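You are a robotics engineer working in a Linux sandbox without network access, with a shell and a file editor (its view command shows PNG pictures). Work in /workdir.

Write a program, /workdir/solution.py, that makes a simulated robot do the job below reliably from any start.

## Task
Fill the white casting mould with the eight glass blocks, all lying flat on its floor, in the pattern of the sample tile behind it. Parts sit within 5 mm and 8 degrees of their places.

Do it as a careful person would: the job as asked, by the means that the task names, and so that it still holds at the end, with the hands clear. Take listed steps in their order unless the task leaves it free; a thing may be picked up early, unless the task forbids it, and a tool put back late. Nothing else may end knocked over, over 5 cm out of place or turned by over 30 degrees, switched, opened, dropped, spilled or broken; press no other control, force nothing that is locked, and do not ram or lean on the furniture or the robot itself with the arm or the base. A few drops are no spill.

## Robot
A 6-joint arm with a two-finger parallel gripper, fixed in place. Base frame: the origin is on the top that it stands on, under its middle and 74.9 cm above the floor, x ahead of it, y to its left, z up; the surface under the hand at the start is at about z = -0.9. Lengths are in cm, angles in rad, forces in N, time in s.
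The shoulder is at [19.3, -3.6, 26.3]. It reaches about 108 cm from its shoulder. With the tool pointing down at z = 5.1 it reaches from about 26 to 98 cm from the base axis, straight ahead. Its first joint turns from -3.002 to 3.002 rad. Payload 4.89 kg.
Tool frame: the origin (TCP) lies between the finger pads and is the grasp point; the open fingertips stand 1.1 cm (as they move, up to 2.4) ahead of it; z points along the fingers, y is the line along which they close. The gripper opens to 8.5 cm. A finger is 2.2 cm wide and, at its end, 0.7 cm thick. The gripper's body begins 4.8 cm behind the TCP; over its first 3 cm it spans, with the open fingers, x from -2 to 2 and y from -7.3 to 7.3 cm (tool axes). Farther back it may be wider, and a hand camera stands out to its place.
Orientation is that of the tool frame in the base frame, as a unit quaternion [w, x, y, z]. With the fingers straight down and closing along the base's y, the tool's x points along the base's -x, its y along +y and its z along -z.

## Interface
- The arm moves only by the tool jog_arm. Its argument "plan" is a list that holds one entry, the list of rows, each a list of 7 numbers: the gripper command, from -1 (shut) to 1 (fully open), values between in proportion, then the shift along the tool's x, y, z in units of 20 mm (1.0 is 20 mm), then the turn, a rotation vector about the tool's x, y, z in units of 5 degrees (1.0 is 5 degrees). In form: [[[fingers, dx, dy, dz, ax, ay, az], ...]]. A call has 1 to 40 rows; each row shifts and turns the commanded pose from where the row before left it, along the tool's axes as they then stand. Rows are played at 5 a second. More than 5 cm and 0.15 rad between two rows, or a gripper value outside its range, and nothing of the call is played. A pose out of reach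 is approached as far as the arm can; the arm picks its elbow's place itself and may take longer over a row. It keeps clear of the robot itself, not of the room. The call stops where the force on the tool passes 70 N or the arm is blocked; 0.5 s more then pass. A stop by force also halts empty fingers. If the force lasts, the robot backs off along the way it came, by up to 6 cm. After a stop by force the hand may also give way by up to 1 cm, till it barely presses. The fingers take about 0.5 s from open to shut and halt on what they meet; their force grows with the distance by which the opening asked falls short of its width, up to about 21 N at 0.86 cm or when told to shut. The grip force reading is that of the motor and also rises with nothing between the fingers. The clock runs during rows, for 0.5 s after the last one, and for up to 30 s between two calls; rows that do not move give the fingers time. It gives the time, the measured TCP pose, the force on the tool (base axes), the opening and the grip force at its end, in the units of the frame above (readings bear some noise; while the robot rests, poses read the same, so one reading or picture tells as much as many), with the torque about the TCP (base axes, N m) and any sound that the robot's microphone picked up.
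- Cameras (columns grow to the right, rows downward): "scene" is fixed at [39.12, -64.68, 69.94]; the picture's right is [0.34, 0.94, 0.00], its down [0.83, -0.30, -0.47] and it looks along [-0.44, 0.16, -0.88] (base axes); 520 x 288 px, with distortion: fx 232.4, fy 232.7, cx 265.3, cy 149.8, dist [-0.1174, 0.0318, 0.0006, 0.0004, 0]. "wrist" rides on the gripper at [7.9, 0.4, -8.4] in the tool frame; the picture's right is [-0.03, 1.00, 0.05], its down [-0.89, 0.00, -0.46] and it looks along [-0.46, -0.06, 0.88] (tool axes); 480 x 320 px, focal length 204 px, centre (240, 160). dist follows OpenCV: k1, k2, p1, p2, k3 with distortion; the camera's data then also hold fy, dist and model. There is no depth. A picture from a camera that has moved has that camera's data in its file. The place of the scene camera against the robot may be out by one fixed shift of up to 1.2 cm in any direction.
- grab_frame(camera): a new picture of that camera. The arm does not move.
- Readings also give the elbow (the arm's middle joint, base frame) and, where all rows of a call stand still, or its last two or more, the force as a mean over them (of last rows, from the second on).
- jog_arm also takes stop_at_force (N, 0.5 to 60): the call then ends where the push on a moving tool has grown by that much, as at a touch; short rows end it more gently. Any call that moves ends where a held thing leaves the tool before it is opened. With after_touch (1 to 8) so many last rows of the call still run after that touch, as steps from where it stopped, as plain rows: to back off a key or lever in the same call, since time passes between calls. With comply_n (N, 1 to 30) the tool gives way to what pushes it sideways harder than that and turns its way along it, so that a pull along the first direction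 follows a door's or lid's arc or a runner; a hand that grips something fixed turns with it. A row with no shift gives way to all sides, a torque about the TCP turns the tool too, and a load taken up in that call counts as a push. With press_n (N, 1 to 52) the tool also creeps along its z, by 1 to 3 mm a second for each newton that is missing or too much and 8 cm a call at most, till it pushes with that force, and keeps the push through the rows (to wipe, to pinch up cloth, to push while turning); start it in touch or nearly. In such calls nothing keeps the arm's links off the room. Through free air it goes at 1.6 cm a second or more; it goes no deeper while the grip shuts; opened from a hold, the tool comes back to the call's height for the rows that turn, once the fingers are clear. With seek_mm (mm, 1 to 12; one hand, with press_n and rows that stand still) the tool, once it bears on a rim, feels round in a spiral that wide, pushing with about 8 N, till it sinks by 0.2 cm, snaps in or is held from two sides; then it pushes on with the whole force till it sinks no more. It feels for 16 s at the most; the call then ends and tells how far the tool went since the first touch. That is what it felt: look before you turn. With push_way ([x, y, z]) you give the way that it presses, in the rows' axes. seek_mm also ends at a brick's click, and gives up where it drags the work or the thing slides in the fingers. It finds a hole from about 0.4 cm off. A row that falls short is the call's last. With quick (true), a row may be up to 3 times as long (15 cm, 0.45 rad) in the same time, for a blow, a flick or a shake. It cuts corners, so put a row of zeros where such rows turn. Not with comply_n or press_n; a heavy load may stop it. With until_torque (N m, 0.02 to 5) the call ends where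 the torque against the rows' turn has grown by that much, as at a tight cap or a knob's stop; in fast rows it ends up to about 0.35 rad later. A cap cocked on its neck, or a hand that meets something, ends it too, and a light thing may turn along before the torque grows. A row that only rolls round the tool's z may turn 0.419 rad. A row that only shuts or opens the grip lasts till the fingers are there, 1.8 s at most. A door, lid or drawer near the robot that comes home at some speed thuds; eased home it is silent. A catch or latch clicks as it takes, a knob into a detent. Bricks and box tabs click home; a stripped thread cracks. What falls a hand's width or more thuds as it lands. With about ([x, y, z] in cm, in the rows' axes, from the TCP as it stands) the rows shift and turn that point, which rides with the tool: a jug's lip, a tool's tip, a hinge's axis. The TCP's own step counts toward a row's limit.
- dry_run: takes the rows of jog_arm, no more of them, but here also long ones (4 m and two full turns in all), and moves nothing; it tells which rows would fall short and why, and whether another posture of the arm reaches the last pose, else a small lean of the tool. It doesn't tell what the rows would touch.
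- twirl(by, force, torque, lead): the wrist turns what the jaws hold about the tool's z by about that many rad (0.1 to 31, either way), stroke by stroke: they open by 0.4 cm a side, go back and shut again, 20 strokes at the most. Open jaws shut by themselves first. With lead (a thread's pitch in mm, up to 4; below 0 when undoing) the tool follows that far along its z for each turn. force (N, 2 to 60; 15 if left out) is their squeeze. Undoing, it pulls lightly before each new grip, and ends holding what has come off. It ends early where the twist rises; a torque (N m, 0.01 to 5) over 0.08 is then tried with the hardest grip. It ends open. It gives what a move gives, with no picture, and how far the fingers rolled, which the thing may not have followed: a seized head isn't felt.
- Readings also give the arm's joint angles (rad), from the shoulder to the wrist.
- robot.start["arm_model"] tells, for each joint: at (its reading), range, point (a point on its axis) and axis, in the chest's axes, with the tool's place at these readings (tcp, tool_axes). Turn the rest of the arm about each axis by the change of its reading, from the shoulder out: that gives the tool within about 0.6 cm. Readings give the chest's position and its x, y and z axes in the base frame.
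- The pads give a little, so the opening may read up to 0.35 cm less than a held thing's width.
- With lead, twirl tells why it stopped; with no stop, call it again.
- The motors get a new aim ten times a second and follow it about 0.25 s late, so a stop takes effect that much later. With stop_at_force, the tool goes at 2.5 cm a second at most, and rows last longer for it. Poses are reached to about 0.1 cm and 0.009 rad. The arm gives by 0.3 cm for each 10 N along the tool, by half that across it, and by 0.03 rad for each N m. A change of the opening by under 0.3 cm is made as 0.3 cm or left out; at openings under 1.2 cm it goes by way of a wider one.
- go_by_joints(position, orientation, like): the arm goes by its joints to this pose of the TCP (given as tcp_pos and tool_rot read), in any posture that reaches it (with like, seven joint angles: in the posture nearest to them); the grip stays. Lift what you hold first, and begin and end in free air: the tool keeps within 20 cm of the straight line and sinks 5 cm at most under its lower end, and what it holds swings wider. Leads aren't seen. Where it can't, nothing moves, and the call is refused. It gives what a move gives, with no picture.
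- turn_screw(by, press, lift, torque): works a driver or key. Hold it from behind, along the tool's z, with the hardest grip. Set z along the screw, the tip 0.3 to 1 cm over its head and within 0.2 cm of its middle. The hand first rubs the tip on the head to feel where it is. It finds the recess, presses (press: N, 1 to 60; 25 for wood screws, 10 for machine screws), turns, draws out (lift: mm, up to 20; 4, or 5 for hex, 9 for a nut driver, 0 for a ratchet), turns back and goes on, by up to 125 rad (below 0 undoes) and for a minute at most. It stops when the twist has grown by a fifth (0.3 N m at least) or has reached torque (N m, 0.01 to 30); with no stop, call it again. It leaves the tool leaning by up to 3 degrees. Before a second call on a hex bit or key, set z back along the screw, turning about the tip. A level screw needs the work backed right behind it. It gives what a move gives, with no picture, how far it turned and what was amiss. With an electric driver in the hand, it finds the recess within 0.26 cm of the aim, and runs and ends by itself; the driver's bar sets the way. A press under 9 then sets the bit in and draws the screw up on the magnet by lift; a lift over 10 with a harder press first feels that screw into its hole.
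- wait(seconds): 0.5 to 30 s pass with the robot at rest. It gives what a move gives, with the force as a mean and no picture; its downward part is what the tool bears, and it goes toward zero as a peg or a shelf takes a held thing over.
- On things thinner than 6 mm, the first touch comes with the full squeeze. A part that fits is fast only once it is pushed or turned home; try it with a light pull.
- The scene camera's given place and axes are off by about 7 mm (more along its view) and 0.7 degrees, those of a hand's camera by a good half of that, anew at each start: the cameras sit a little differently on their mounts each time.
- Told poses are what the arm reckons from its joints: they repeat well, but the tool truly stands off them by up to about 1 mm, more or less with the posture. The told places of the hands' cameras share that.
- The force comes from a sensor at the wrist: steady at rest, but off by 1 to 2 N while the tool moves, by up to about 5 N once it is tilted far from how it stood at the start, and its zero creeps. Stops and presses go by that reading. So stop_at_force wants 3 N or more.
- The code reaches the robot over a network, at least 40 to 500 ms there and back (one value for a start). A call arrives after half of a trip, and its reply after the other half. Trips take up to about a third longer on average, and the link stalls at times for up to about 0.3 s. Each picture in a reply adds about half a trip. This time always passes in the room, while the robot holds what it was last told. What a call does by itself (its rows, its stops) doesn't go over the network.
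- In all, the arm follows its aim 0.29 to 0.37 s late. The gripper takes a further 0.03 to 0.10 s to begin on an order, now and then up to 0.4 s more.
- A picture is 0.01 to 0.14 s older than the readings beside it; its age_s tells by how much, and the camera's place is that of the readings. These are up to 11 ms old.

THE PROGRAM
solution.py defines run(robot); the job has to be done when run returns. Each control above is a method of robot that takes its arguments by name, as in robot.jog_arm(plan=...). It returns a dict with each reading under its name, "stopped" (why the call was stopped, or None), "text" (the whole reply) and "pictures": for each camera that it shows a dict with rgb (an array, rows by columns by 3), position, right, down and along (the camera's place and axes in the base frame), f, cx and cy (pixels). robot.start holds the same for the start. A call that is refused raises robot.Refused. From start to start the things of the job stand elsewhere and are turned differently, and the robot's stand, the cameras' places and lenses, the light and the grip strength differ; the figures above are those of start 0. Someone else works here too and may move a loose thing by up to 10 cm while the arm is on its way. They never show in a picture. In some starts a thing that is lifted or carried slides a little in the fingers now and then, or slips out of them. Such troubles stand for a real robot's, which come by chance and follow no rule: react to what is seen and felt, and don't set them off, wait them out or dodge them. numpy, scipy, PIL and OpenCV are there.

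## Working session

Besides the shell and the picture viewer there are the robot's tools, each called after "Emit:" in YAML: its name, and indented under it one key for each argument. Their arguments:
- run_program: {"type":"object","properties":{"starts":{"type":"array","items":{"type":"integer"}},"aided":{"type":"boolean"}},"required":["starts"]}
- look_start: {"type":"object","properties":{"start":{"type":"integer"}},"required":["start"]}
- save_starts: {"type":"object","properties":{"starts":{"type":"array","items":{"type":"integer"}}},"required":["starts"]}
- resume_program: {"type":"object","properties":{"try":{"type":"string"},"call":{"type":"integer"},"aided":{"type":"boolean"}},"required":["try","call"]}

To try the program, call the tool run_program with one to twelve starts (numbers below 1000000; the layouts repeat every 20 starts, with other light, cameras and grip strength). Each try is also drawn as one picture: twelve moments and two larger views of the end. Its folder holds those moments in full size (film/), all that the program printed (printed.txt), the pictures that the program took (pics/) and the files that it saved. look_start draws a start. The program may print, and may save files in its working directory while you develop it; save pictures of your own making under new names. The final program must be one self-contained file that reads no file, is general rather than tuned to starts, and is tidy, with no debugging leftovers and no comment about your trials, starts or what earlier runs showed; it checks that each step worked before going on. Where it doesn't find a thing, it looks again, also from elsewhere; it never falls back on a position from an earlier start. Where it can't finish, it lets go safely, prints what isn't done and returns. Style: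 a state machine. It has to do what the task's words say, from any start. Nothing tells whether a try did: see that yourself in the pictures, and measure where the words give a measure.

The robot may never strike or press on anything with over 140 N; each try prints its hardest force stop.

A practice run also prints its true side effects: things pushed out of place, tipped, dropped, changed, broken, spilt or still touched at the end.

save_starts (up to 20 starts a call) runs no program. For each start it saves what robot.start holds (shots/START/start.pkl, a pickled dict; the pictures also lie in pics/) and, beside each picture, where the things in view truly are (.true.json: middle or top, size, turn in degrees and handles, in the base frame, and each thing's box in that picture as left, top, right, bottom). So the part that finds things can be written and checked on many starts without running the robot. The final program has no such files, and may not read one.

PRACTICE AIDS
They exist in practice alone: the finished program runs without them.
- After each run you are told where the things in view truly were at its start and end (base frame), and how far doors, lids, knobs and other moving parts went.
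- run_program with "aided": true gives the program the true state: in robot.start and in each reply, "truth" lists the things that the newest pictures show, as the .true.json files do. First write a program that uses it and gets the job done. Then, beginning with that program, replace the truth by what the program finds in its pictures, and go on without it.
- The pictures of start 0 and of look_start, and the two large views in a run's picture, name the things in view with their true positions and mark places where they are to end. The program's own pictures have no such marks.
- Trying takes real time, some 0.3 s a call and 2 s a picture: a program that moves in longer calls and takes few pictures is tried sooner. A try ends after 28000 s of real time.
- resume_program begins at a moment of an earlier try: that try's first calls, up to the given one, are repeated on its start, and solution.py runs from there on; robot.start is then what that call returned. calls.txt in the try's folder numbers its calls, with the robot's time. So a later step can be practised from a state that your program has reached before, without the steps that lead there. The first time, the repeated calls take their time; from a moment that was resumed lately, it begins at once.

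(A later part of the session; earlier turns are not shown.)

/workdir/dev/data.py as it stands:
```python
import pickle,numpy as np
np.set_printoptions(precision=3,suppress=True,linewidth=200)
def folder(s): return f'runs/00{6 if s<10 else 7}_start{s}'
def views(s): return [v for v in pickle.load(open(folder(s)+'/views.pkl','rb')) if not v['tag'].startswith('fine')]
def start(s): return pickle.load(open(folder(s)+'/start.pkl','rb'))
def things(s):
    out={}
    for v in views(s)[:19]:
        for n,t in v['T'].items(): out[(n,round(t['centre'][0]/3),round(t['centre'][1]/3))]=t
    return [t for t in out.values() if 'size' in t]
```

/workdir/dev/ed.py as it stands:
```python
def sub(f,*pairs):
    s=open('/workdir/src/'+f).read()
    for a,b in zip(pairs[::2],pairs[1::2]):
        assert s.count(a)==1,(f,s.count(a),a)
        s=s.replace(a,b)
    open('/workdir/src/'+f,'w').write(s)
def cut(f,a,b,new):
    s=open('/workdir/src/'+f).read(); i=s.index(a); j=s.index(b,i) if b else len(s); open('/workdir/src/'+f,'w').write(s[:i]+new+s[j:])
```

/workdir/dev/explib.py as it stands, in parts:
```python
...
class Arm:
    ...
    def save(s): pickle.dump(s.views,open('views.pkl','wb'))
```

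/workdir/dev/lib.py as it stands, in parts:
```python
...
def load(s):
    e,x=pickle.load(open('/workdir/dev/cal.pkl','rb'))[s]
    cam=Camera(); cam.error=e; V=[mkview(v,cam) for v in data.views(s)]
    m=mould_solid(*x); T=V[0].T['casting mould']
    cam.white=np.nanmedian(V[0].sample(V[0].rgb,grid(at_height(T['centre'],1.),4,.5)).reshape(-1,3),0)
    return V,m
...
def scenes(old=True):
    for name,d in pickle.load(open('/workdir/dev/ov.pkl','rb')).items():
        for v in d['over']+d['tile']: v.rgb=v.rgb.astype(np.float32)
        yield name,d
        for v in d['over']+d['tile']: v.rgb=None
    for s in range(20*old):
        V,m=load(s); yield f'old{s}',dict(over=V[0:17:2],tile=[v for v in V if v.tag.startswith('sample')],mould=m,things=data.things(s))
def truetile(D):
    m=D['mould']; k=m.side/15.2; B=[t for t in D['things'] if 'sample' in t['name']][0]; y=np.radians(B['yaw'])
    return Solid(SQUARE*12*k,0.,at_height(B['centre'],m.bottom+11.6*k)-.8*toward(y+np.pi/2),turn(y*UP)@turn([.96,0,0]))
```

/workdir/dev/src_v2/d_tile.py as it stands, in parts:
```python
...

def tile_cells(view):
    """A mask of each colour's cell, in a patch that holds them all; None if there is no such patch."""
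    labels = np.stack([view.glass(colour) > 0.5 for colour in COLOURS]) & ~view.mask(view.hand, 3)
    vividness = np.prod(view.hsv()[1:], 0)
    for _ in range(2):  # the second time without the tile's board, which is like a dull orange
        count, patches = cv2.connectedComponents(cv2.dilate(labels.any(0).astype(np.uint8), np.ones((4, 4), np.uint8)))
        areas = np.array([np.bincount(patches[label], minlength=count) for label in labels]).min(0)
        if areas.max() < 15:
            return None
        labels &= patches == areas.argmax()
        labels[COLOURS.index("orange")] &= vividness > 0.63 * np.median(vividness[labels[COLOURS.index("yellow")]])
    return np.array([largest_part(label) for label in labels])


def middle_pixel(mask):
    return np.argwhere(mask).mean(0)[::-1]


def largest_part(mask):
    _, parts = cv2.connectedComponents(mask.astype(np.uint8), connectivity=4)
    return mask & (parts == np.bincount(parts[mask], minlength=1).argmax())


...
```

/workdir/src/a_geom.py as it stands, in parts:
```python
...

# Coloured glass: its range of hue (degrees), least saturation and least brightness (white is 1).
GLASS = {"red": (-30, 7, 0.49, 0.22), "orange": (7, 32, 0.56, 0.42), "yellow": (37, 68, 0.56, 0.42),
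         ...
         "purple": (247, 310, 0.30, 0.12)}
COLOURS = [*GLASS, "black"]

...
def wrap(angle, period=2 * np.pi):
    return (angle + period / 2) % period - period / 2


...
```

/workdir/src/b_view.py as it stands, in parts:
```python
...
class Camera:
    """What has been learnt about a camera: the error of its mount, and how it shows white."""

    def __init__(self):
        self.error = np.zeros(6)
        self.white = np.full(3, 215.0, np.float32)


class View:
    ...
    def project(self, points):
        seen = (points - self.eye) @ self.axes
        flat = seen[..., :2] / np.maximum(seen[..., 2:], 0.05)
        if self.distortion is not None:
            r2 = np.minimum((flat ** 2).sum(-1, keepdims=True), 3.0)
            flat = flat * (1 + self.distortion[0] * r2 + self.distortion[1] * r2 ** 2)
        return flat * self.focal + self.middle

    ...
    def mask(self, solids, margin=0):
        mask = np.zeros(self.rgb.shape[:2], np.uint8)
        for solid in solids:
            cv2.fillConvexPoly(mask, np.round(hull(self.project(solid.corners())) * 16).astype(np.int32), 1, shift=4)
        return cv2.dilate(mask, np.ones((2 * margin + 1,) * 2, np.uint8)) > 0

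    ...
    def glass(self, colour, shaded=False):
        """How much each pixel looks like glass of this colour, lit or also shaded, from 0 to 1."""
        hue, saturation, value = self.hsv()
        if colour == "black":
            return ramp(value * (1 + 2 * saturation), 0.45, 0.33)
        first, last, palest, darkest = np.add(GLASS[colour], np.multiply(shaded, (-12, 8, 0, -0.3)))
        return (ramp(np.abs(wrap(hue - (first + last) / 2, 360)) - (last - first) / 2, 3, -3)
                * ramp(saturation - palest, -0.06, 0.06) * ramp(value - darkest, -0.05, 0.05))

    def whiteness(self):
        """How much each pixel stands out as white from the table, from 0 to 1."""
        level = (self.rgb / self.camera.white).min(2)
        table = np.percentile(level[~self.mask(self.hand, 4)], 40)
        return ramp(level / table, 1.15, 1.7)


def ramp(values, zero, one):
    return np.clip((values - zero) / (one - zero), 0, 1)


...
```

```bash
cd /workdir && sed -n 290,540p src/i_job.py; cat dev/lib.py dev/rec.py dev/t_tile.py
```

```text
            return self.nudge
        choices = self.grips_on(block)
        for grip in (choices[2 * max(self.misses - 1, 0):] + choices)[:24]:
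            LOG("  grip", grip)
            above = shifted(grip.pose, -3.5 * axes_of(grip.pose)[:, 2])
            above[2] = max(above[2], block.top + 1.0 - fingertip(0) * axes_of(above)[2, 2])
            arm.fingers = opening_command(grip.opening + 1.5)
            if not self.travel(above) or not arm.passable([grip.pose]):
                continue
            view = arm.look()
            if not self.lies_flat(block):
                self.grip = grip
                return self.grasp if likeness([view], self.colour, block, self.obstacles(but=self.colour)) > 0.4 else self.search
            if self.locate([view], self.colour, block.pos, 12) < (1.2 if self.tries(self.search) else 1.55):
                return self.search
            seen = self.loose[self.colour]
            if apart(seen, block) > 0.5:
                return self.choose
            self.grip = replace(grip, pose=placing(block.relative(grip.pose[:3], axes_of(grip.pose)), seen))
            return self.grasp
        return self.search

    def grasp(self):
        arm, grip = self.arm, self.grip
        self.down.pop(self.colour, None)
        arm.fingers = opening_command(grip.opening)
        above = shifted(grip.pose, -3.0 * axes_of(grip.pose)[:, 2])
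        arm.move(above)
        if arm.feel(grip.pose, stride=0.3):
            arm.grip(0)
            LOG("  width", arm.opening, grip.width, arm.pose - grip.pose)
            if abs(arm.opening - grip.width) < (0.3 if grip.exact else 1.2):
                block, arm.load, self.misses = self.loose.pop(self.colour), grip.held, 0
                if not grip.exact:
                    return self.set_aside
                view = arm.look()
                tool = arm.tool_in(view)
                block = replace(block, rot=tool[1] @ grip.held.rot)
                arm.load = fit_block([view], block, [0.1, 0.1, 0, 0, 0, 0], (5, 3, 2), ())[0].relative(*tool)
                LOG("  held", grip.held.pos, arm.load.pos)
                return self.carry
            arm.grip(grip.opening)
        arm.move(above)
        self.misses += 1
        return self.search

    def carry(self):
        """Bring the block over its place, and see how it and the mould lie now."""
        arm = self.arm
        entry, _ = self.slot()
        if self.strays() or not self.travel(placing(arm.load, self.in_room(entry).moved((entry.height + 1.2) * UP))):
            return self.set_aside
        view = arm.look()
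        tool = arm.tool_in(view)
        block = arm.load.carried(*tool)
        seen, support = max((fit_block([view], block.moved(-slide * UP), [0, 0, 0.3, 0, 0, 0], (5, 3, 2), ())
                             for slide in (0, 0.4)), key=lambda fit: fit[1] + 0.1 * fit[0].top)
        LOG("  slide", block.top - seen.top, support)
        if abs(arm.opening - self.grip.width) > 0.3 or support < 0.6 - 0.1 * self.tries(self.carry):
            return self.set_aside
        if seen.top < block.top - 0.18:
            arm.load = seen.relative(*tool)
        view.hand.append(seen)
        moved = self.track_mould([view])
        return self.insert if moved is not None and moved < 0.5 else self.inspect

    def finger_room(self, pose, spare):
        """How far the fingers would stay from everything at a pose, even when opened wider by some."""
        pads = pad_points(self.arm.opening, self.arm.opening + spare)
        return room_round(pose[:3] + pads @ axes_of(pose).T, self.obstacles())

    def insert(self):
        """Lower the block by touch as far as the fingers may go, slide it against its walls and let go."""
        arm = self.arm
        entry, snug = self.slot()
        attempt = (self.tries(self.insert) - 1) % len(SIDESTEPS)
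        entry = entry.moved(at_height(SIDESTEPS[attempt], 0))
        down, home = (placing(arm.load, self.in_room(block)) for block in (entry, snug))
        lift = next(z for z in np.arange(0.06, 20, 0.02) if self.finger_room(shifted(home, z * UP), 1.0) > 0.14)
        down, home = shifted(down, lift * UP), shifted(home, lift * UP)
        down = next(pose for pose in np.linspace(down, home, 11) if self.finger_room(pose, 0.0) > 0.08)
        above = np.r_[down[:2], arm.aim[2], down[3:]]
        arm.move(above)
        free = arm.feel(down, force=4)
        LOG("  in", entry.pos - snug.pos, lift, free, arm.pose - down, arm.reading["ft_force"])
        if arm.pose[2] > down[2] + 0.42:
            arm.move(above)
            return self.set_aside if attempt == len(SIDESTEPS) - 1 else self.carry
        arm.feel(np.r_[home[:2], max(home[2], arm.aim[2]), home[3:]], force=8, stride=0.15)
        LOG("  slid", arm.pose - home, arm.reading["ft_force"])
        arm.load = None
        arm.grip(arm.opening + 1.0)
        self.seated[self.colour] = snug
        arm.rise(4, stride=1.5)
        return self.inspect

    def inspect(self):
        """Look into the mould, and see that each block that was put there lies flat at home."""
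        if self.arm.load is None:
            self.arm.fingers = 1.0
        views = self.look_at(self.mould.pos, 11)
        moved = self.track_mould(views)
        if moved is None and self.track_mould(self.look_at(self.mould.pos, CRUISE)) is None:
            return self.withdraw
        if moved is None or moved > 3:
            return self.inspect
        if self.arm.load is not None:
            return self.carry
        for colour, block in list(self.seated.items()):
            block = self.in_room(block)
            if all(gap(block.footprint(), stray.footprint()) > -0.5 for stray in self.loose.values()):
                self.locate(views, colour, block.pos, 8, tumbled=True)
        LOG("  seats", [(c[:3], b.pos[:2] - self.homes[c].pos[:2]) for c, b in self.seated.items()])
        return self.choose

    def touch(self, point, depth):
        """Lower the shut fingers onto a point, or up to a depth below it. Gives the height of the touch, if any."""
        arm = self.arm
        poses = {swing: pointing(point + fingertip(0) * UP, arm.aim[3] + swing) for swing in np.arange(-3, 3.5, 0.5)}
        pose = poses[min(poses, key=lambda swing: abs(swing) + arm.strain(poses[swing]))]
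        arm.fingers = -1.0
        if not self.travel(shifted(pose, 2.2 * UP)) or arm.feel(shifted(pose, -depth * UP), force=3.5, stride=0.12):
            return np.nan
        return arm.pose[2] - fingertip(0)

    def gauge(self):
        """Feel the block's top, which tells whether it is down on the mould's floor."""
        block = self.in_room(self.seated[self.colour])
        top = self.touch(at_height(block.pos, block.top), 0.7)
        self.arm.rise(2)
        self.down[self.colour] = abs(top - block.top) < 0.25
        LOG("  gauge", self.down[self.colour], top - block.top)
        if self.down[self.colour]:
            return self.choose
        self.loose[self.colour] = self.in_room(self.seated.pop(self.colour))
        return self.search

    # ---- states: putting things right

    def lost(self):
        """The block has slipped out: it lies somewhere under the hand."""
        arm = self.arm
        self.loose[self.colour] = arm.load.carried(arm.aim[:3], axes_of(arm.aim))
        arm.load = None
        arm.rise(3)
        return self.search

    def search(self):
        """Look closely round the block's last place, for it and for the blocks that may have moved with it."""
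        self.arm.fingers = 1.0
        near = self.loose[self.colour].pos
        views = self.look_at(near, 13)
        if length(near - self.mould.pos) < 14:
            self.track_mould(views)
        if not views or not self.locate(views, self.colour, near, 12, tumbled=True):
            return self.scan
        for colour, block in list(self.loose.items()):
            if colour != self.colour and length(block.pos - near) < 16:
                self.locate(views, colour, near, 10)
        block = self.loose.get(self.colour)
        if block is not None and not self.lies_flat(block) and length((block.pos - near)[:2]) > 4:
            return self.search
        return self.inspect if length(near - self.mould.pos) < 14 else self.choose

    def scan(self):
        """Look over the whole table for a block that isn't where it was."""
        self.arm.fingers = 1.0
        self.loose.pop(self.colour, None)
        views = self.look_round(at_height(self.mould.pos, CRUISE), [20 - 4 * self.tries(self.scan)] * 8)
        if self.track_mould(views) is None:
            return self.choose
        if not self.locate(views, self.colour, self.mould.pos, 50, tumbled=True) or self.colour in self.seated:
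            return self.choose
        return self.search if self.tries(self.scan) < 3 else self.approach

    def nudge(self):
        """Slide a block that lies just off its place, or has caught on an edge there, home under the fingertips."""
        arm = self.arm
        block = self.loose.get(self.colour) or self.in_room(self.seated.pop(self.colour))
        entry, snug = self.slot()
        goal = self.in_room(snug if self.down.pop(self.colour, block.tilt < 0.01) else entry)
        self.loose[self.colour] = block
        if np.isfinite(self.touch(block.face().mean(0), 0.9)):
            slide = at_height(goal.pos - block.pos + 0.4 * block.rot[:, 2], 0)
            arm.drag(arm.aim + np.r_[slide, wrap(goal.yaw - block.yaw), 0, 0])
            LOG("  drag", slide, arm.reading["ft_force"])
        arm.rise(3)
        return self.search

    def free_spots(self):
        """Patches of the table where a block is easy to get at, the best first."""
        room = self.arm.room
        spots = room.ground[::2, ::2].reshape(-1, 3)
        space = np.minimum(room_round(spots[:, None] + UP, [self.mould, *self.blocks()]), room.free(spots))
        cost = (3 * np.maximum(8 - space, 0) + 2 * np.maximum(14 - room.free(spots + 10 * UP), 0)
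                + np.maximum(np.abs(length((spots - SHOULDER)[:, :2]) - 62) - 16, 0)
                + 0.1 * length(spots - self.arm.aim[:3]) + 0.2 * length(spots - self.mould.pos))
        cost[space < 5] = np.inf
        for spot in self.used_spots[len(self.used_spots) - self.tries(self.set_aside) + 1:]:
            cost += 3 * (length(spots - spot) < 6)
        for _ in range(8):
            if np.isfinite(cost.min()):
                spot = spots[cost.argmin()]
                cost[length(spots - spot) < 5] = np.inf
                yield at_height(spot, self.table)

    def set_aside(self):
        """Lay the held block on the table, the right way up and so that it can be gripped afresh."""
        arm = self.arm
        lean, tilt = best_lean(arm.load)
        choices = []
        for (rank, spot), swing in product(enumerate(self.free_spots()), (0, 0.8, -0.8, 1.6, -1.6)):
            laid = arm.load.carried(np.zeros(3), axes_of([0, 0, 0, arm.aim[3] + swing, *lean]))
            laid = laid.moved(spot - at_height(laid.pos, laid.bottom))
            pose = placing(arm.load, laid)
            cost = 0.7 * rank + 0.3 * abs(swing) + arm.strain(pose)
            if cost < min((choice[0] for choice in choices), default=np.inf) + 1 and hand_is_clear(pose, [table_solid(self.table), *self.obstacles()]):
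                flat = laid.laid_on(self.table)
                onward = min((grip.cost for grip in self.grips_on(flat)), default=50)
                choices.append((cost + onward, pose, flat if tilt < 0.1 else laid))
        for cost, pose, laid in sorted(choices, key=lambda choice: choice[0]):
            LOG("  aside", cost, pose, tilt)
            if self.travel(shifted(pose, 3 * UP)):
                arm.feel(shifted(pose, -0.3 * UP), force=4)
                arm.load = None
                arm.grip(arm.opening + 2.0)
                arm.move(shifted(arm.aim, -3 * axes_of(pose)[:, 2]), shifted(arm.aim, 3 * UP - 3 * axes_of(pose)[:, 2]))
                self.loose[self.colour] = laid
                self.used_spots.append(laid.pos)
                if not self.lies_flat(laid):
                    return self.search
                disturbed = self.tries(self.insert) or length(self.grip.pose[:3] - self.mould.pos) < 12
                return self.inspect if disturbed else self.choose
        return self.withdraw

    def withdraw(self):
        """Set down whatever is still held, and take the hand clear."""
        arm = self.arm
        if arm.load is not None:
            arm.load = None
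            arm.feel(shifted(arm.aim, (self.table - arm.aim[2]) * UP), force=4, stride=0.4)
            arm.grip(arm.opening + 1.0)
        arm.rise(np.clip(CRUISE - arm.aim[2], 0, 15))
        return None


def run(robot):
    Job(robot).run()
import glob,sys,time
sys.path.insert(0,'/workdir/dev')
import data
from mont import mont
for f in sorted(glob.glob('/workdir/src/*.py')): exec(compile(open(f).read(),f,'exec'))
np.set_printoptions(precision=2,suppress=True,linewidth=200)
def mkview(v,cam):
    w=View(v['pic'],cam,[s.carried(v['p'],v['R']) for s in finger_solids(v['w'])]); w.tag=v['tag']; w.T=v['T']; w.p=v['p']; return w
def draw(view,solids,scale=2,col=(0,255,0),img=None,crop=None):
    im=cv2.resize(view.rgb.astype(np.uint8),None,fx=scale,fy=scale,interpolation=cv2.INTER_CUBIC) if img is None else img
    for s in solids:
        P=(view.project(s.corners())+.5)*scale-.5
        for a,b in s.edges_seen(view.eye)[0]:
            cv2.line(im,tuple(int(x) for x in np.round(P[a]*16)),tuple(int(x) for x in np.round(P[b]*16)),col,1,cv2.LINE_AA,4)
    if crop:
        c=(view.project(solids[0].pos)*scale); im=cv2.getRectSubPix(im,(crop,crop),(float(round(c[0])),float(round(c[1]))))
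    return im
import pickle
def load(s):
    e,x=pickle.load(open('/workdir/dev/cal.pkl','rb'))[s]
    cam=Camera(); cam.error=e; V=[mkview(v,cam) for v in data.views(s)]
    m=mould_solid(*x); T=V[0].T['casting mould']
    cam.white=np.nanmedian(V[0].sample(V[0].rgb,grid(at_height(T['centre'],1.),4,.5)).reshape(-1,3),0)
    return V,m
TRUEPAT={c:np.array(p)/12-.5 for c,p in dict(blue=[(0,0),(3,0),(4.8,3.8),(0,3.8)],teal=[(3,0),(8.6,0),(7.4,3.8),(4.8,3.8)],green=[(8.6,0),(12,0),(12,3.8),(7.4,3.8)],orange=[(0,3.8),(7,3.8),(4.6,8.2),(0,8.2)],yellow=[(7,3.8),(12,3.8),(12,8.2),(4.6,8.2)],purple=[(0,8.2),(4.4,8.2),(2.8,12),(0,12)],red=[(4.4,8.2),(7.6,8.2),(9.2,12),(2.8,12)],black=[(7.6,8.2),(12,8.2),(12,12),(9.2,12)]).items()}
def bboxc(b): return b.pos+b.rot[:,:2]@((b.outline.min(0)+b.outline.max(0))/2)
class End(Exception): pass
class Replay:
    Refused=KeyError
    def __init__(s,path,upto=None):
        s.start,s.calls=pickle.load(open(glob.glob(f'/workdir/runs/{path}/rec.pkl')[0],'rb')); s.i=0; s.upto=upto or len(s.calls)
    def __getattr__(s,n):
        def f(**k):
            if s.i>=s.upto: raise End()
            m,_,o=s.calls[s.i]
            if m!=n: print('diverged at',s.i,m,n); raise End()
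            s.i+=1; return o
        return f
QUIET=[True]
def _fmt(a):
    if isinstance(a, (float, np.floating)): return '%.2f' % a
    if isinstance(a, (list, tuple)): return '(' + ' '.join(_fmt(x) for x in a) + ')'
    return str(a)
def LOG(*a):
    if not QUIET[0]: print(' '.join(_fmt(x) for x in a))
def replay(path,upto=None):
    j=Job(Replay(path,upto))
    try: j.run()
    except End: pass
    return j
def recviews(path,cam=None):
    r=Replay(path); a=Arm(r); out={}
    if cam is not None: a.camera=cam
    for i,(n,k,o) in enumerate(r.calls):
        if 'tcp_pos' in o: a.reading=o
        if n=='grab_frame' and 'wrist' in o['pictures']:
            v=a.view_of(o); v.i=i; v.tool=a.tool_in(v); v.T={t['name']:t for t in o.get('truth',[])}; out[i]=v
    return out
def hmap(h,sc=4): return np.ascontiguousarray(cv2.applyColorMap(cv2.resize((np.sqrt(h/28)*235).astype(np.uint8),None,fx=sc,fy=sc,interpolation=cv2.INTER_NEAREST),cv2.COLORMAP_TURBO)[...,::-1])
def truthmap(s,c,im,sc=4):
    for t in data.things(s%20):
        col=(255,255,255)
        o=(SQUARE*t['size'][:2])@turn(np.radians(t['yaw'])*UP)[:2,:2].T
        if abs(t['size'][0]-t['size'][1])<.3 and 'mould' not in t['name']: o=np.array([toward(a)[:2] for a in np.linspace(0,6.28,20)])*t['size'][0]/2
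        P=((o+t['centre'][:2]-c[:2]+ROOM_RADIUS+.5)*sc).astype(np.int32)
        cv2.polylines(im,[P],True,col,1)
        cv2.putText(im,t['name'][:3] if 'block' in t['name'] else '%d'%t['size'][2],tuple(int(x) for x in P.mean(0)-[8,-4]),0,.35,col,1)
    return im

def PATTERN_ERROR(p): return np.array([12*length(p[c][:,None]-TRUEPAT[c]).min(1).max() for c in COLOURS])
def scenes(old=True):
    for name,d in pickle.load(open('/workdir/dev/ov.pkl','rb')).items():
        for v in d['over']+d['tile']: v.rgb=v.rgb.astype(np.float32)
        yield name,d
        for v in d['over']+d['tile']: v.rgb=None
    for s in range(20*old):
        V,m=load(s); yield f'old{s}',dict(over=V[0:17:2],tile=[v for v in V if v.tag.startswith('sample')],mould=m,things=data.things(s))
def truetile(D):
    m=D['mould']; k=m.side/15.2; B=[t for t in D['things'] if 'sample' in t['name']][0]; y=np.radians(B['yaw'])
    return Solid(SQUARE*12*k,0.,at_height(B['centre'],m.bottom+11.6*k)-.8*toward(y+np.pi/2),turn(y*UP)@turn([.96,0,0]))


# ======== development recorder
import pickle as _pickle, traceback as _tb
np.set_printoptions(precision=2, suppress=True, linewidth=200)
_log = []
_CAP = [750]
def _fmt(a):
    if isinstance(a, (float, np.floating)): return '%.2f' % a
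    if isinstance(a, (list, tuple)): return '(' + ' '.join(_fmt(x) for x in a) + ')'
    if isinstance(a, Grip): return _fmt([a.pose, a.width, a.opening, a.exact, a.cost])
    return str(a)
def _truth(colour):
    for n, k, o in _Rec.calls[::-1]:
        for t in o.get('truth', []) if n == 'grab_frame' else []:
            if t['name'] == colour + ' glass block': return 'TRUE %s %d %d' % (t['centre'], t['yaw'], t['tilt'])
    return ''
def LOG(*a):
    if a[0] in ('  block',): a = (*a, _truth(a[1]))
    _log.append(' '.join(_fmt(x) for x in a) + ('   #%d' % len(_Rec.calls) if not isinstance(a[0], str) else ''))
class _Rec:
    calls = []
    def __init__(s, r): s.r = r; s.start = r.start; s.Refused = r.Refused
    def __getattr__(s, n):
        def f(**k):
            assert len(s.calls) < _CAP[0], 'call cap'
            o = getattr(s.r, n)(**k); s.calls.append((n, k, o))
            if o.get('stopped'): LOG('  STOP', o['stopped'][:60], o.get('ft_force'))
            if n == 'dry_run' and 'every row' not in o['text']: LOG('  DRY', o['text'][:130].replace('\n', ' '))
            for key in o:
                if key not in s.start and key not in ('taken',) and n == 'jog_arm' and 'mean' not in key and 'allow' not in key and 'stopped in' not in key and 'so far' not in key: LOG('  KEY', key[:80], str(o[key])[:80])
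            return o
        return f
_TP={c:np.array(p)/12-.5 for c,p in dict(blue=[(0,0),(3,0),(4.8,3.8),(0,3.8)],teal=[(3,0),(8.6,0),(7.4,3.8),(4.8,3.8)],green=[(8.6,0),(12,0),(12,3.8),(7.4,3.8)],orange=[(0,3.8),(7,3.8),(4.6,8.2),(0,8.2)],yellow=[(7,3.8),(12,3.8),(12,8.2),(4.6,8.2)],purple=[(0,8.2),(4.4,8.2),(2.8,12),(0,12)],red=[(4.4,8.2),(7.6,8.2),(9.2,12),(2.8,12)],black=[(7.6,8.2),(12,8.2),(12,12),(9.2,12)]).items()}
def PATTERN_ERROR(p): return np.array([12*length(p[c][:,None]-_TP[c]).min(1).max() for c in COLOURS])
_run = run
def run(robot):
    _Rec.calls.clear(); _log.clear()
    r = _Rec(robot)
    try: _run(r)
    except Exception: print(_tb.format_exc()[-600:]); _log.append(_tb.format_exc())
    finally:
        _pickle.dump((dict(robot.start), r.calls), open('rec.pkl', 'wb')); open('log.txt', 'w').write('\n'.join(_log) + '\n')
from lib import *
for name,D in scenes():
    t=truetile(D); m=D['mould']; g=guess_tile(D['over'],m); out=[]
    for i in range(0,len(D['tile']),3):
        S=D['tile'][i:i+3]
        tile,sup=locate_tile(S,m.side*PATTERN_SIDE)
        if tile is None: out.append('none'); continue
        pat=read_pattern(S,tile)
        out.append('sup %.2f tilt %.1f yaw %.1f size %.3f err %s'%(sup,np.degrees(tile.tilt),np.degrees(wrap(tile.yaw-t.yaw)),tile.side/t.side,pat and np.sort(PATTERN_ERROR(pat))[[-1,-3]]))
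    print(name,g and round(length(g.pos-t.pos),1),' | '.join(out))
```

```bash
cd /workdir/dev && cat mkcache.py mont.py && ls ../runs | tail -30 && python - <<'E'
from lib import *
ims=[]
for name,D in scenes(False):
    print(name,len(D['tile']),end='; ')
    if name in('015_start21','015_start35','015_start28','015_start22'):
        t=truetile(D)
        for v in D['tile'][:3]:
            c=v.project(t.pos); im=cv2.getRectSubPix(v.rgb.astype(np.uint8),(110,110),(float(round(c[0])),float(round(c[1]))))
            ims.append(cv2.resize(im,None,fx=4,fy=4,interpolation=cv2.INTER_NEAREST))
from PIL import Image
Image.fromarray(np.vstack([np.hstack(ims[i:i+3]) for i in range(0,len(ims),3)])).save('/workdir/v/a.png')
E
```

```text
# cache of overview + tile views of whole runs
from lib import *
import re,os
out=pickle.load(open('dev/ov.pkl','rb')) if os.path.exists('dev/ov.pkl') else {}
for d in sum((glob.glob(f'runs/{a}*') for a in sys.argv[1:]),[]):
    name=d.split('/')[1]; L=open(d+'/log.txt').read()
    m=re.findall(r'(?:take_stock|withdraw) None   #(\d+)',L)
    if name in out or not m: continue
    n=int(m[0]); k=int(re.findall(r'_sample None   #(\d+)',L)[0])
    j=replay(name,k); V=recviews(name,j.arm.camera); T={}
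    for v in V.values():
        if v.i<n:
            for nm,t in v.T.items(): T[(nm,round(t['centre'][0]/3),round(t['centre'][1]/3))]=t
    tv=[V[i] for i in V if k<=i<n]
    for v in j.overviews+tv: v.rgb=v.rgb.astype(np.uint8)
    out[name]=dict(over=j.overviews,tile=tv,mould=j.mould,things=[t for t in T.values() if 'size' in t])
pickle.dump(out,open('dev/ov.pkl','wb')); print(len(out))
import cv2,numpy as np
def mont(ims,cols,name,scale=1.0,labels=None):
    ims=[np.ascontiguousarray(i) for i in ims]
    ims=[cv2.cvtColor(i,cv2.COLOR_GRAY2RGB) if i.ndim==2 else i for i in ims]
    if scale!=1: ims=[cv2.resize(i,None,fx=scale,fy=scale,interpolation=cv2.INTER_CUBIC if scale>1 else cv2.INTER_AREA) for i in ims]
    h=max(i.shape[0] for i in ims); w=max(i.shape[1] for i in ims)
    rows=(len(ims)+cols-1)//cols
    M=np.zeros((rows*h,cols*w,3),np.uint8)
    for k,i in enumerate(ims):
        r,c=divmod(k,cols); M[r*h:r*h+i.shape[0],c*w:c*w+i.shape[1]]=i
        if labels is not None:
            cv2.putText(M,str(labels[k]),(c*w+3,r*h+14),0,.45,(0,0,0),3);cv2.putText(M,str(labels[k]),(c*w+3,r*h+14),0,.45,(255,255,255),1)
    cv2.imwrite(name,M[...,::-1])
011_start1
011_start4
012_start0
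012_start2
012_start3
012_start5
012_start6
012_start7
012_start8
012_start9
013_start10
013_start11
013_start12
013_start13
013_start14
013_start15
013_start16
013_start17
013_start18
013_start19
014_start0
014_start5
014_start6
014_start7
015_start21
015_start22
015_start23
015_start28
015_start29
015_start35
011_start1 6; 011_start4 6; 012_start6 9; 012_start2 9; 012_start7 6; 012_start9 6; 012_start3 6; 012_start0 9; 012_start5 6; 012_start8 6; 013_start12 6; 013_start15 6; 013_start16 6; 013_start14 3; 013_start10 3; 013_start18 3; 013_start13 3; 013_start19 3; 013_start17 3; 013_start11 5; 015_start23 3; 015_start35 16; 015_start21 6; 015_start28 6; 015_start22 6; 015_start29 6; 
```

View /workdir/v/a.png

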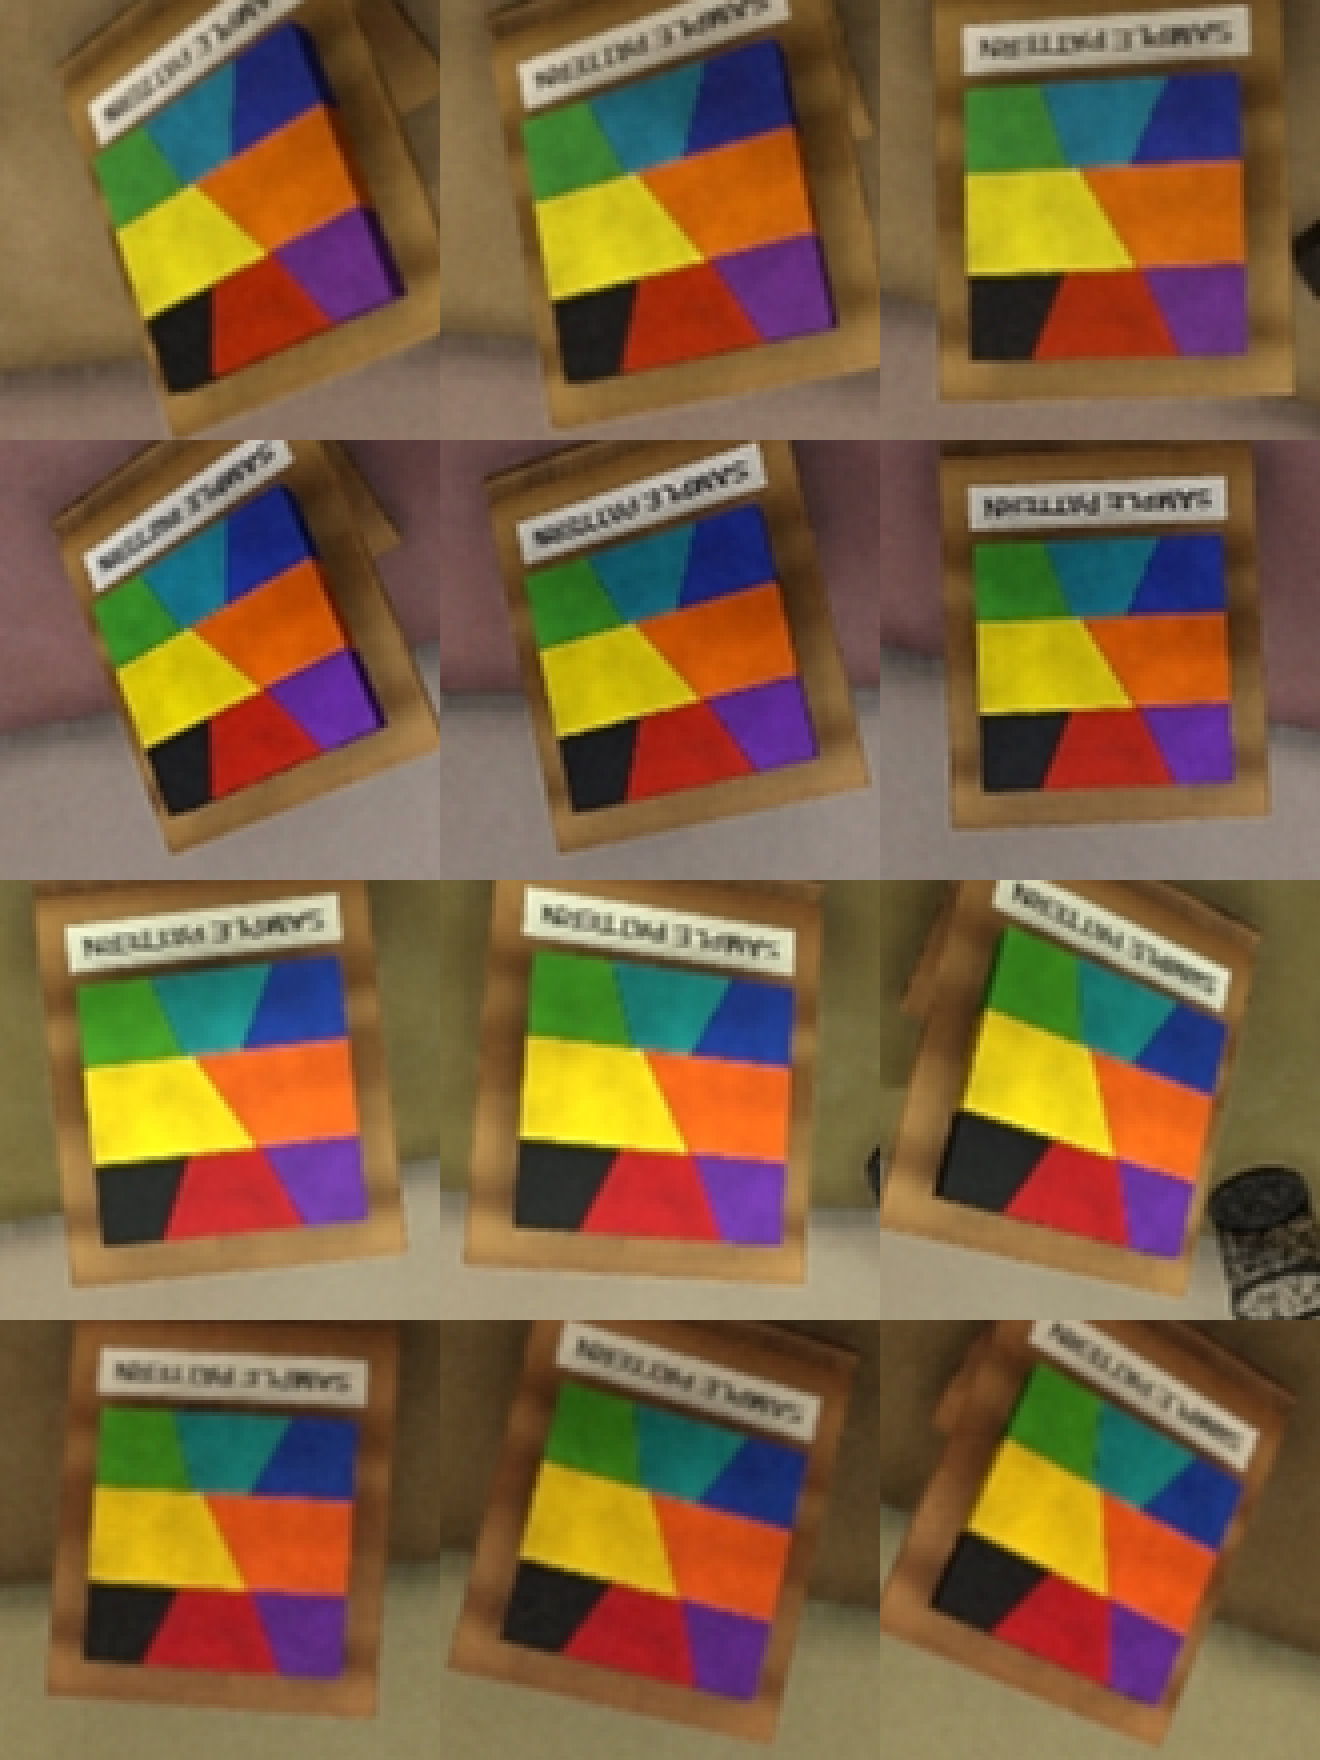

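```bash
cd /workdir/dev && cat t_col.py && python - <<'E'
from lib import *
C=pickle.load(open('col.pkl','rb'))
print(type(C), np.shape(C) if not isinstance(C,dict) else list(C.items())[0])
E
```

```text
from lib import *
TT=[];BB=[];N=[];TB=[]
def hsv(c): 
    h=cv2.cvtColor(np.float32(c).reshape(1,-1,3),cv2.COLOR_RGB2HSV)[0]; h[:,0]=(h[:,0]+40)%360-40; return h
for name,D in scenes():
    t=truetile(D); m=D['mould']; v=D['tile'][1]; w=v.camera.white
    P=np.array([[t.pos+t.rot[:,:2]@(centroid(TRUEPAT[c])*t.side+d) for d in SQUARE*.8] for c in COLOURS]+[[t.pos+t.rot[:,:2]@(d*[1.2,.5]*t.side) for d in SQUARE]])
    TT.append(np.nanmean(v.sample(v.rgb,P),1)/w); N.append(name); B=[]
    for c in COLOURS:
        b=[x for x in D['things'] if x['name']==c+' glass block'][0]
        B.append(np.nanmedian(np.array([v.sample(v.rgb,grid(at_height(b['centre'],m.top-.2),.4,.4)) for v in D['over']]).reshape(-1,3),0)/w)
    B.append(np.nanmedian(np.array([v.sample(v.rgb,grid(at_height(m.pos,m.bottom),20,2)) for v in D['over']]).reshape(-1,3),0)/w)
    BB.append(B)
TT=np.array(TT);BB=np.array(BB); pickle.dump((N,TT,BB),open('dev/col.pkl','wb'))
for i,c in enumerate(COLOURS+['board/table']):
    a,b=hsv(TT[:,i]),hsv(BB[:,i]); f=lambda a:' '.join('%.2f/%.2f/%.2f'%tuple(np.nanpercentile(a[:,k],[0,50,100])) if k else '%d/%d/%d'%tuple(np.nanpercentile(a[:,k],[0,50,100])) for k in range(3))
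    print(c,'tile',f(a),'| block',f(b),'| corr %.2f'%np.corrcoef(a[:,0],b[:,0])[0,1],'diff sd %.1f'%np.std(a[:,0]-b[:,0]),np.median(TT[:,i],0))
for n in('015_start22','015_start28','015_start35'): print(n,hsv(BB[N.index(n)])[[0,1,2,7,8]].ravel())Traceback (most recent call last):
    result = a.shape
             ^^^^^^^
AttributeError: 'tuple' object has no attribute 'shape'

During handling of the above exception, another exception occurred:

Traceback (most recent call last):
  File "<stdin>", line 3, in <module>
ValueError: setting an array element with a sequence. The requested array has an inhomogeneous shape after 2 dimensions. The detected shape was (3, 46) + inhomogeneous part.
```

```bash
cd /workdir/dev && python - <<'E'
from lib import *
N,TT,BB=pickle.load(open('col.pkl','rb'))
def hsv(c): 
    h=cv2.cvtColor(np.float32(c).reshape(1,-1,3),cv2.COLOR_RGB2HSV)[0]; h[:,0]=(h[:,0]+40)%360-40; return h
for n,t,b in list(zip(N,TT,BB))[:26]:
    h=hsv(t); g=hsv(b); y=h[2,1]*h[2,2]
    print(n[4:],'red',h[0],'or',h[1],'board',h[8],'viv',h[[0,1,8],1]*h[[0,1,8],2]/y,'table',g[8],'black',g[7])
E
```

```text
start1 red [-8.29  0.75  0.8 ] or [16.92  0.75  0.99] board [26.06  0.36  0.62] viv [0.72 0.89 0.27] table [27.08  0.23  0.64] black [17.6   0.11  0.2 ]
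start4 red [-3.52  0.77  0.89] or [18.71  0.82  1.12] board [27.81  0.47  0.68] viv [0.68 0.92 0.32] table [12.66  0.21  0.69] black [21.11  0.26  0.17]
start6 red [-6.26  0.81  0.9 ] or [16.65  0.85  1.13] board [25.97  0.49  0.65] viv [0.68 0.88 0.3 ] table [13.97  0.21  0.67] black [34.2   0.57  0.19]
start2 red [-5.11  0.82  0.84] or [17.74  0.86  1.06] board [30.66  0.54  0.61] viv [0.7  0.92 0.33] table [40.42  0.31  0.63] black [17.42  0.28  0.16]
start7 red [-1.54  0.76  0.78] or [19.    0.82  1.  ] board [29.7   0.47  0.59] viv [0.67 0.92 0.31] table [42.55  0.28  0.59] black [24.97  0.19  0.13]
start9 red [1.37 0.77 0.73] or [21.45  0.83  0.97] board [30.68  0.43  0.6 ] viv [0.7  0.99 0.32] table [33.3   0.34  0.84] black [33.24  0.15  0.15]
start3 red [2.16 0.88 0.93] or [21.67  0.99  1.14] board [32.76  0.59  0.72] viv [0.7  0.97 0.36] table [21.48  0.26  0.72] black [29.76  0.27  0.13]
start0 red [-8.19  0.79  0.85] or [16.35  0.77  1.11] board [26.69  0.38  0.69] viv [0.73 0.93 0.29] table [8.49 0.22 0.82] black [3.57 0.52 0.2 ]
start5 red [3.71 0.86 0.89] or [23.95  0.96  1.14] board [35.48  0.44  0.67] viv [0.72 1.02 0.28] table [41.1   0.36  0.59] black [36.43  0.16  0.18]
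start8 red [-9.58  0.73  0.74] or [13.54  0.71  0.98] board [24.2   0.4   0.57] viv [0.7  0.9  0.29] table [17.48  0.21  0.58] black [-5.63  0.1   0.11]
start12 red [0.74 0.84 0.91] or [20.91  0.95  1.17] board [33.23  0.47  0.58] viv [0.69 1.   0.25] table [35.    0.3   0.64] black [27.    0.12  0.2 ]
start15 red [-1.19  0.86  0.74] or [20.36  0.93  0.91] board [32.55  0.56  0.51] viv [0.69 0.93 0.32] table [40.74  0.36  0.63] black [20.65  0.29  0.19]
start16 red [-9.02  0.89  0.91] or [14.24  0.88  1.15] board [27.14  0.42  0.68] viv [0.77 0.96 0.27] table [23.82  0.3   0.8 ] black [23.07  0.22  0.11]
start14 red [-6.34  0.77  0.8 ] or [16.53  0.8   0.99] board [27.64  0.51  0.61] viv [0.71 0.91 0.36] table [19.34  0.29  0.83] black [24.81  0.16  0.18]
start10 red [-7.33  0.78  0.79] or [17.73  0.79  1.01] board [28.    0.42  0.62] viv [0.73 0.94 0.31] table [28.54  0.23  0.6 ] black [23.8   0.16  0.19]
start18 red [-10.97   0.79   0.74] or [13.22  0.77  0.92] board [25.29  0.48  0.54] viv [0.74 0.89 0.33] table [37.4   0.28  0.6 ] black [19.18  0.16  0.17]
start13 red [-15.37   0.82   0.92] or [10.65  0.76  1.12] board [24.34  0.49  0.75] viv [0.74 0.83 0.36] table [23.82  0.28  0.82] black [29.31  0.15  0.18]
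start19 red [-3.56  0.78  0.86] or [18.6   0.84  1.07] board [29.85  0.53  0.71] viv [0.71 0.94 0.39] table [27.58  0.31  0.72] black [25.16  0.38  0.16]
start17 red [-1.76  0.76  0.79] or [20.04  0.84  0.97] board [30.31  0.53  0.61] viv [0.7  0.94 0.37] table [25.49  0.27  0.58] black [39.13  0.46  0.15]
start11 red [0.57 0.78 0.81] or [20.8   0.87  1.01] board [28.38  0.41  0.63] viv [0.69 0.94 0.28] table [14.92  0.26  0.82] black [8.58 0.28 0.17]
start23 red [-2.03  0.8   0.89] or [20.38  0.88  1.07] board [30.45  0.53  0.63] viv [0.71 0.95 0.34] table [38.38  0.32  0.62] black [22.    0.16  0.15]
start35 red [13.5   0.93  0.69] or [29.32  0.97  0.84] board [38.25  0.5   0.48] viv [0.81 1.02 0.3 ] table [39.47  0.34  0.61] black [36.15  0.23  0.16]
start21 red [6.16 0.88 0.88] or [24.08  0.98  1.01] board [30.39  0.44  0.63] viv [0.75 0.96 0.27] table [6.98 0.25 0.69] black [32.56  0.11  0.2 ]
start28 red [-1.78  0.79  0.81] or [20.24  0.87  0.98] board [33.85  0.54  0.57] viv [0.71 0.96 0.34] table [46.51  0.35  0.55] black [27.94  0.17  0.13]
start22 red [-3.42  0.83  0.8 ] or [18.16  0.89  1.01] board [30.08  0.58  0.57] viv [0.69 0.94 0.35] table [39.85  0.39  0.54] black [23.87  0.25  0.16]
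start29 red [-3.97  0.78  0.85] or [18.84  0.83  1.05] board [31.32  0.42  0.59] viv [0.74 0.98 0.28] table [38.75  0.25  0.73] black [13.65  0.23  0.15]
```

```bash
cd /workdir/dev && cp -r ../src src_v3 && cat ed.py && cat > e_tmp.py <<'E'
from ed import *
cut('a_geom','# Coloured glass: its range','COLOURS =','''# Coloured glass: its usual hue (degrees) and saturation, the share of that saturation which it keeps
# under a sheen, and its least brightness (white is 1).
GLASS = {"red": (-3, 0.8, 0.62, 0.22), "orange": (18, 0.83, 0.68, 0.42), "yellow": (50, 0.84, 0.67, 0.42),
         "green": (102, 0.75, 0.48, 0.12), "teal": (179, 0.77, 0.4, 0.12), "blue": (226, 0.79, 0.4, 0.12),
         "purple": (266, 0.66, 0.45, 0.12)}
''')
sub('b_view','and how it shows white."""','and how it shows white and the glass."""',
'''215.0, np.float32)
''','''215.0, np.float32)
        self.hues, self.saturations = np.transpose(list(GLASS.values()))[:2]
''')
cut('b_view','        first, last, palest, darkest','    def whiteness','''        index, hues = COLOURS.index(colour), self.camera.hues
        neighbours = wrap(hues.take([index - 1, index + 1], mode="wrap") - hues[index], 360)
        first, last = hues[index] + 0.47 * neighbours + np.multiply(shaded, (-12, 8))
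        palest, darkest = GLASS[colour][2] * self.camera.saturations[index], GLASS[colour][3] - 0.3 * shaded
        return (ramp(np.abs(wrap(hue - (first + last) / 2, 360)) - (last - first) / 2, 3, -3)
                * ramp(saturation - palest, -0.06, 0.06) * ramp(value - darkest, -0.05, 0.05))

''')
cut('d_tile','def tile_cells','def middle_pixel','''def tile_cells(view):
    """A mask of each colour's cell, in a patch that holds them all; None if there is no such patch.

    Cameras differ much in how they show red, orange and yellow, so these are told by their order of hue.
    """
    hue, saturation, value = view.hsv()
    hue, vividness = wrap(hue, 360), saturation * value
    warm = (np.abs(hue - 20) < 52) & (saturation > 0.55) & (value > 0.4)
    labels = np.stack([warm] * 3 + [view.glass(colour) > 0.5 for colour in COLOURS[3:]]) & ~view.mask(view.hand, 3)
    for _ in range(2):  # the second time without the tile's board, which is like a dull orange
        count, patches = cv2.connectedComponents(cv2.dilate(labels.any(0).astype(np.uint8), np.ones((4, 4), np.uint8)))
        areas = np.array([np.bincount(patches[label], minlength=count) for label in labels]).min(0)
        if areas.max() < 15:
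            return None
        labels &= patches == areas.argmax()
        labels[:3] &= vividness > 0.54 * np.percentile(vividness[labels[0]], 85)
    yellowness = ramp(hue, *np.percentile(hue[labels[0]], [8, 92]) + [-0.1, 0.1])
    labels[:3] &= np.digitize(yellowness, [0.2, 0.7]) == np.arange(3)[:, None, None]
    return np.array([largest_part(label) for label in labels]) if labels.any((1, 2)).all() else None


''')
E
python e_tmp.py && time python t_tile.py
```

```text
def sub(f,*pairs):
    s=open('/workdir/src/'+f).read()
    for a,b in zip(pairs[::2],pairs[1::2]):
        assert s.count(a)==1,(f,s.count(a),a)
        s=s.replace(a,b)
    open('/workdir/src/'+f,'w').write(s)
def cut(f,a,b,new):
    s=open('/workdir/src/'+f).read(); i=s.index(a); j=s.index(b,i) if b else len(s); open('/workdir/src/'+f,'w').write(s[:i]+new+s[j:])Traceback (most recent call last):
  File "/workdir/dev/e_tmp.py", line 2, in <module>
    cut('a_geom','# Coloured glass: its range','COLOURS =','''# Coloured glass: its usual hue (degrees) and saturation, the share of that saturation which it keeps
    ~~~^^^^^^^^^^^^^^^^^^^^^^^^^^^^^^^^^^^^^^^^^^^^^^^^^^^^^^^^^^^^^^^^^^^^^^^^^^^^^^^^^^^^^^^^^^^^^^^^^^^^^^^^^^^^^^^^^^^^^^^^^^^^^^^^^^^^^^^^^^^^^^^^^^^^^^^^^^^^
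    # under a sheen, and its least brightness (white is 1).
    ^^^^^^^^^^^^^^^^^^^^^^^^^^^^^^^^^^^^^^^^^^^^^^^^^^^^^^^
    ...<2 lines>...
             "purple": (266, 0.66, 0.45, 0.12)}
             ^^^^^^^^^^^^^^^^^^^^^^^^^^^^^^^^^^
    ''')
    ^^^^
  File "/workdir/dev/ed.py", line 8, in cut
    s=open('/workdir/src/'+f).read(); i=s.index(a); j=s.index(b,i) if b else len(s); open('/workdir/src/'+f,'w').write(s[:i]+new+s[j:])
      ~~~~^^^^^^^^^^^^^^^^^^^
FileNotFoundError: [Errno 2] No such file or directory: '/workdir/src/a_geom'
```

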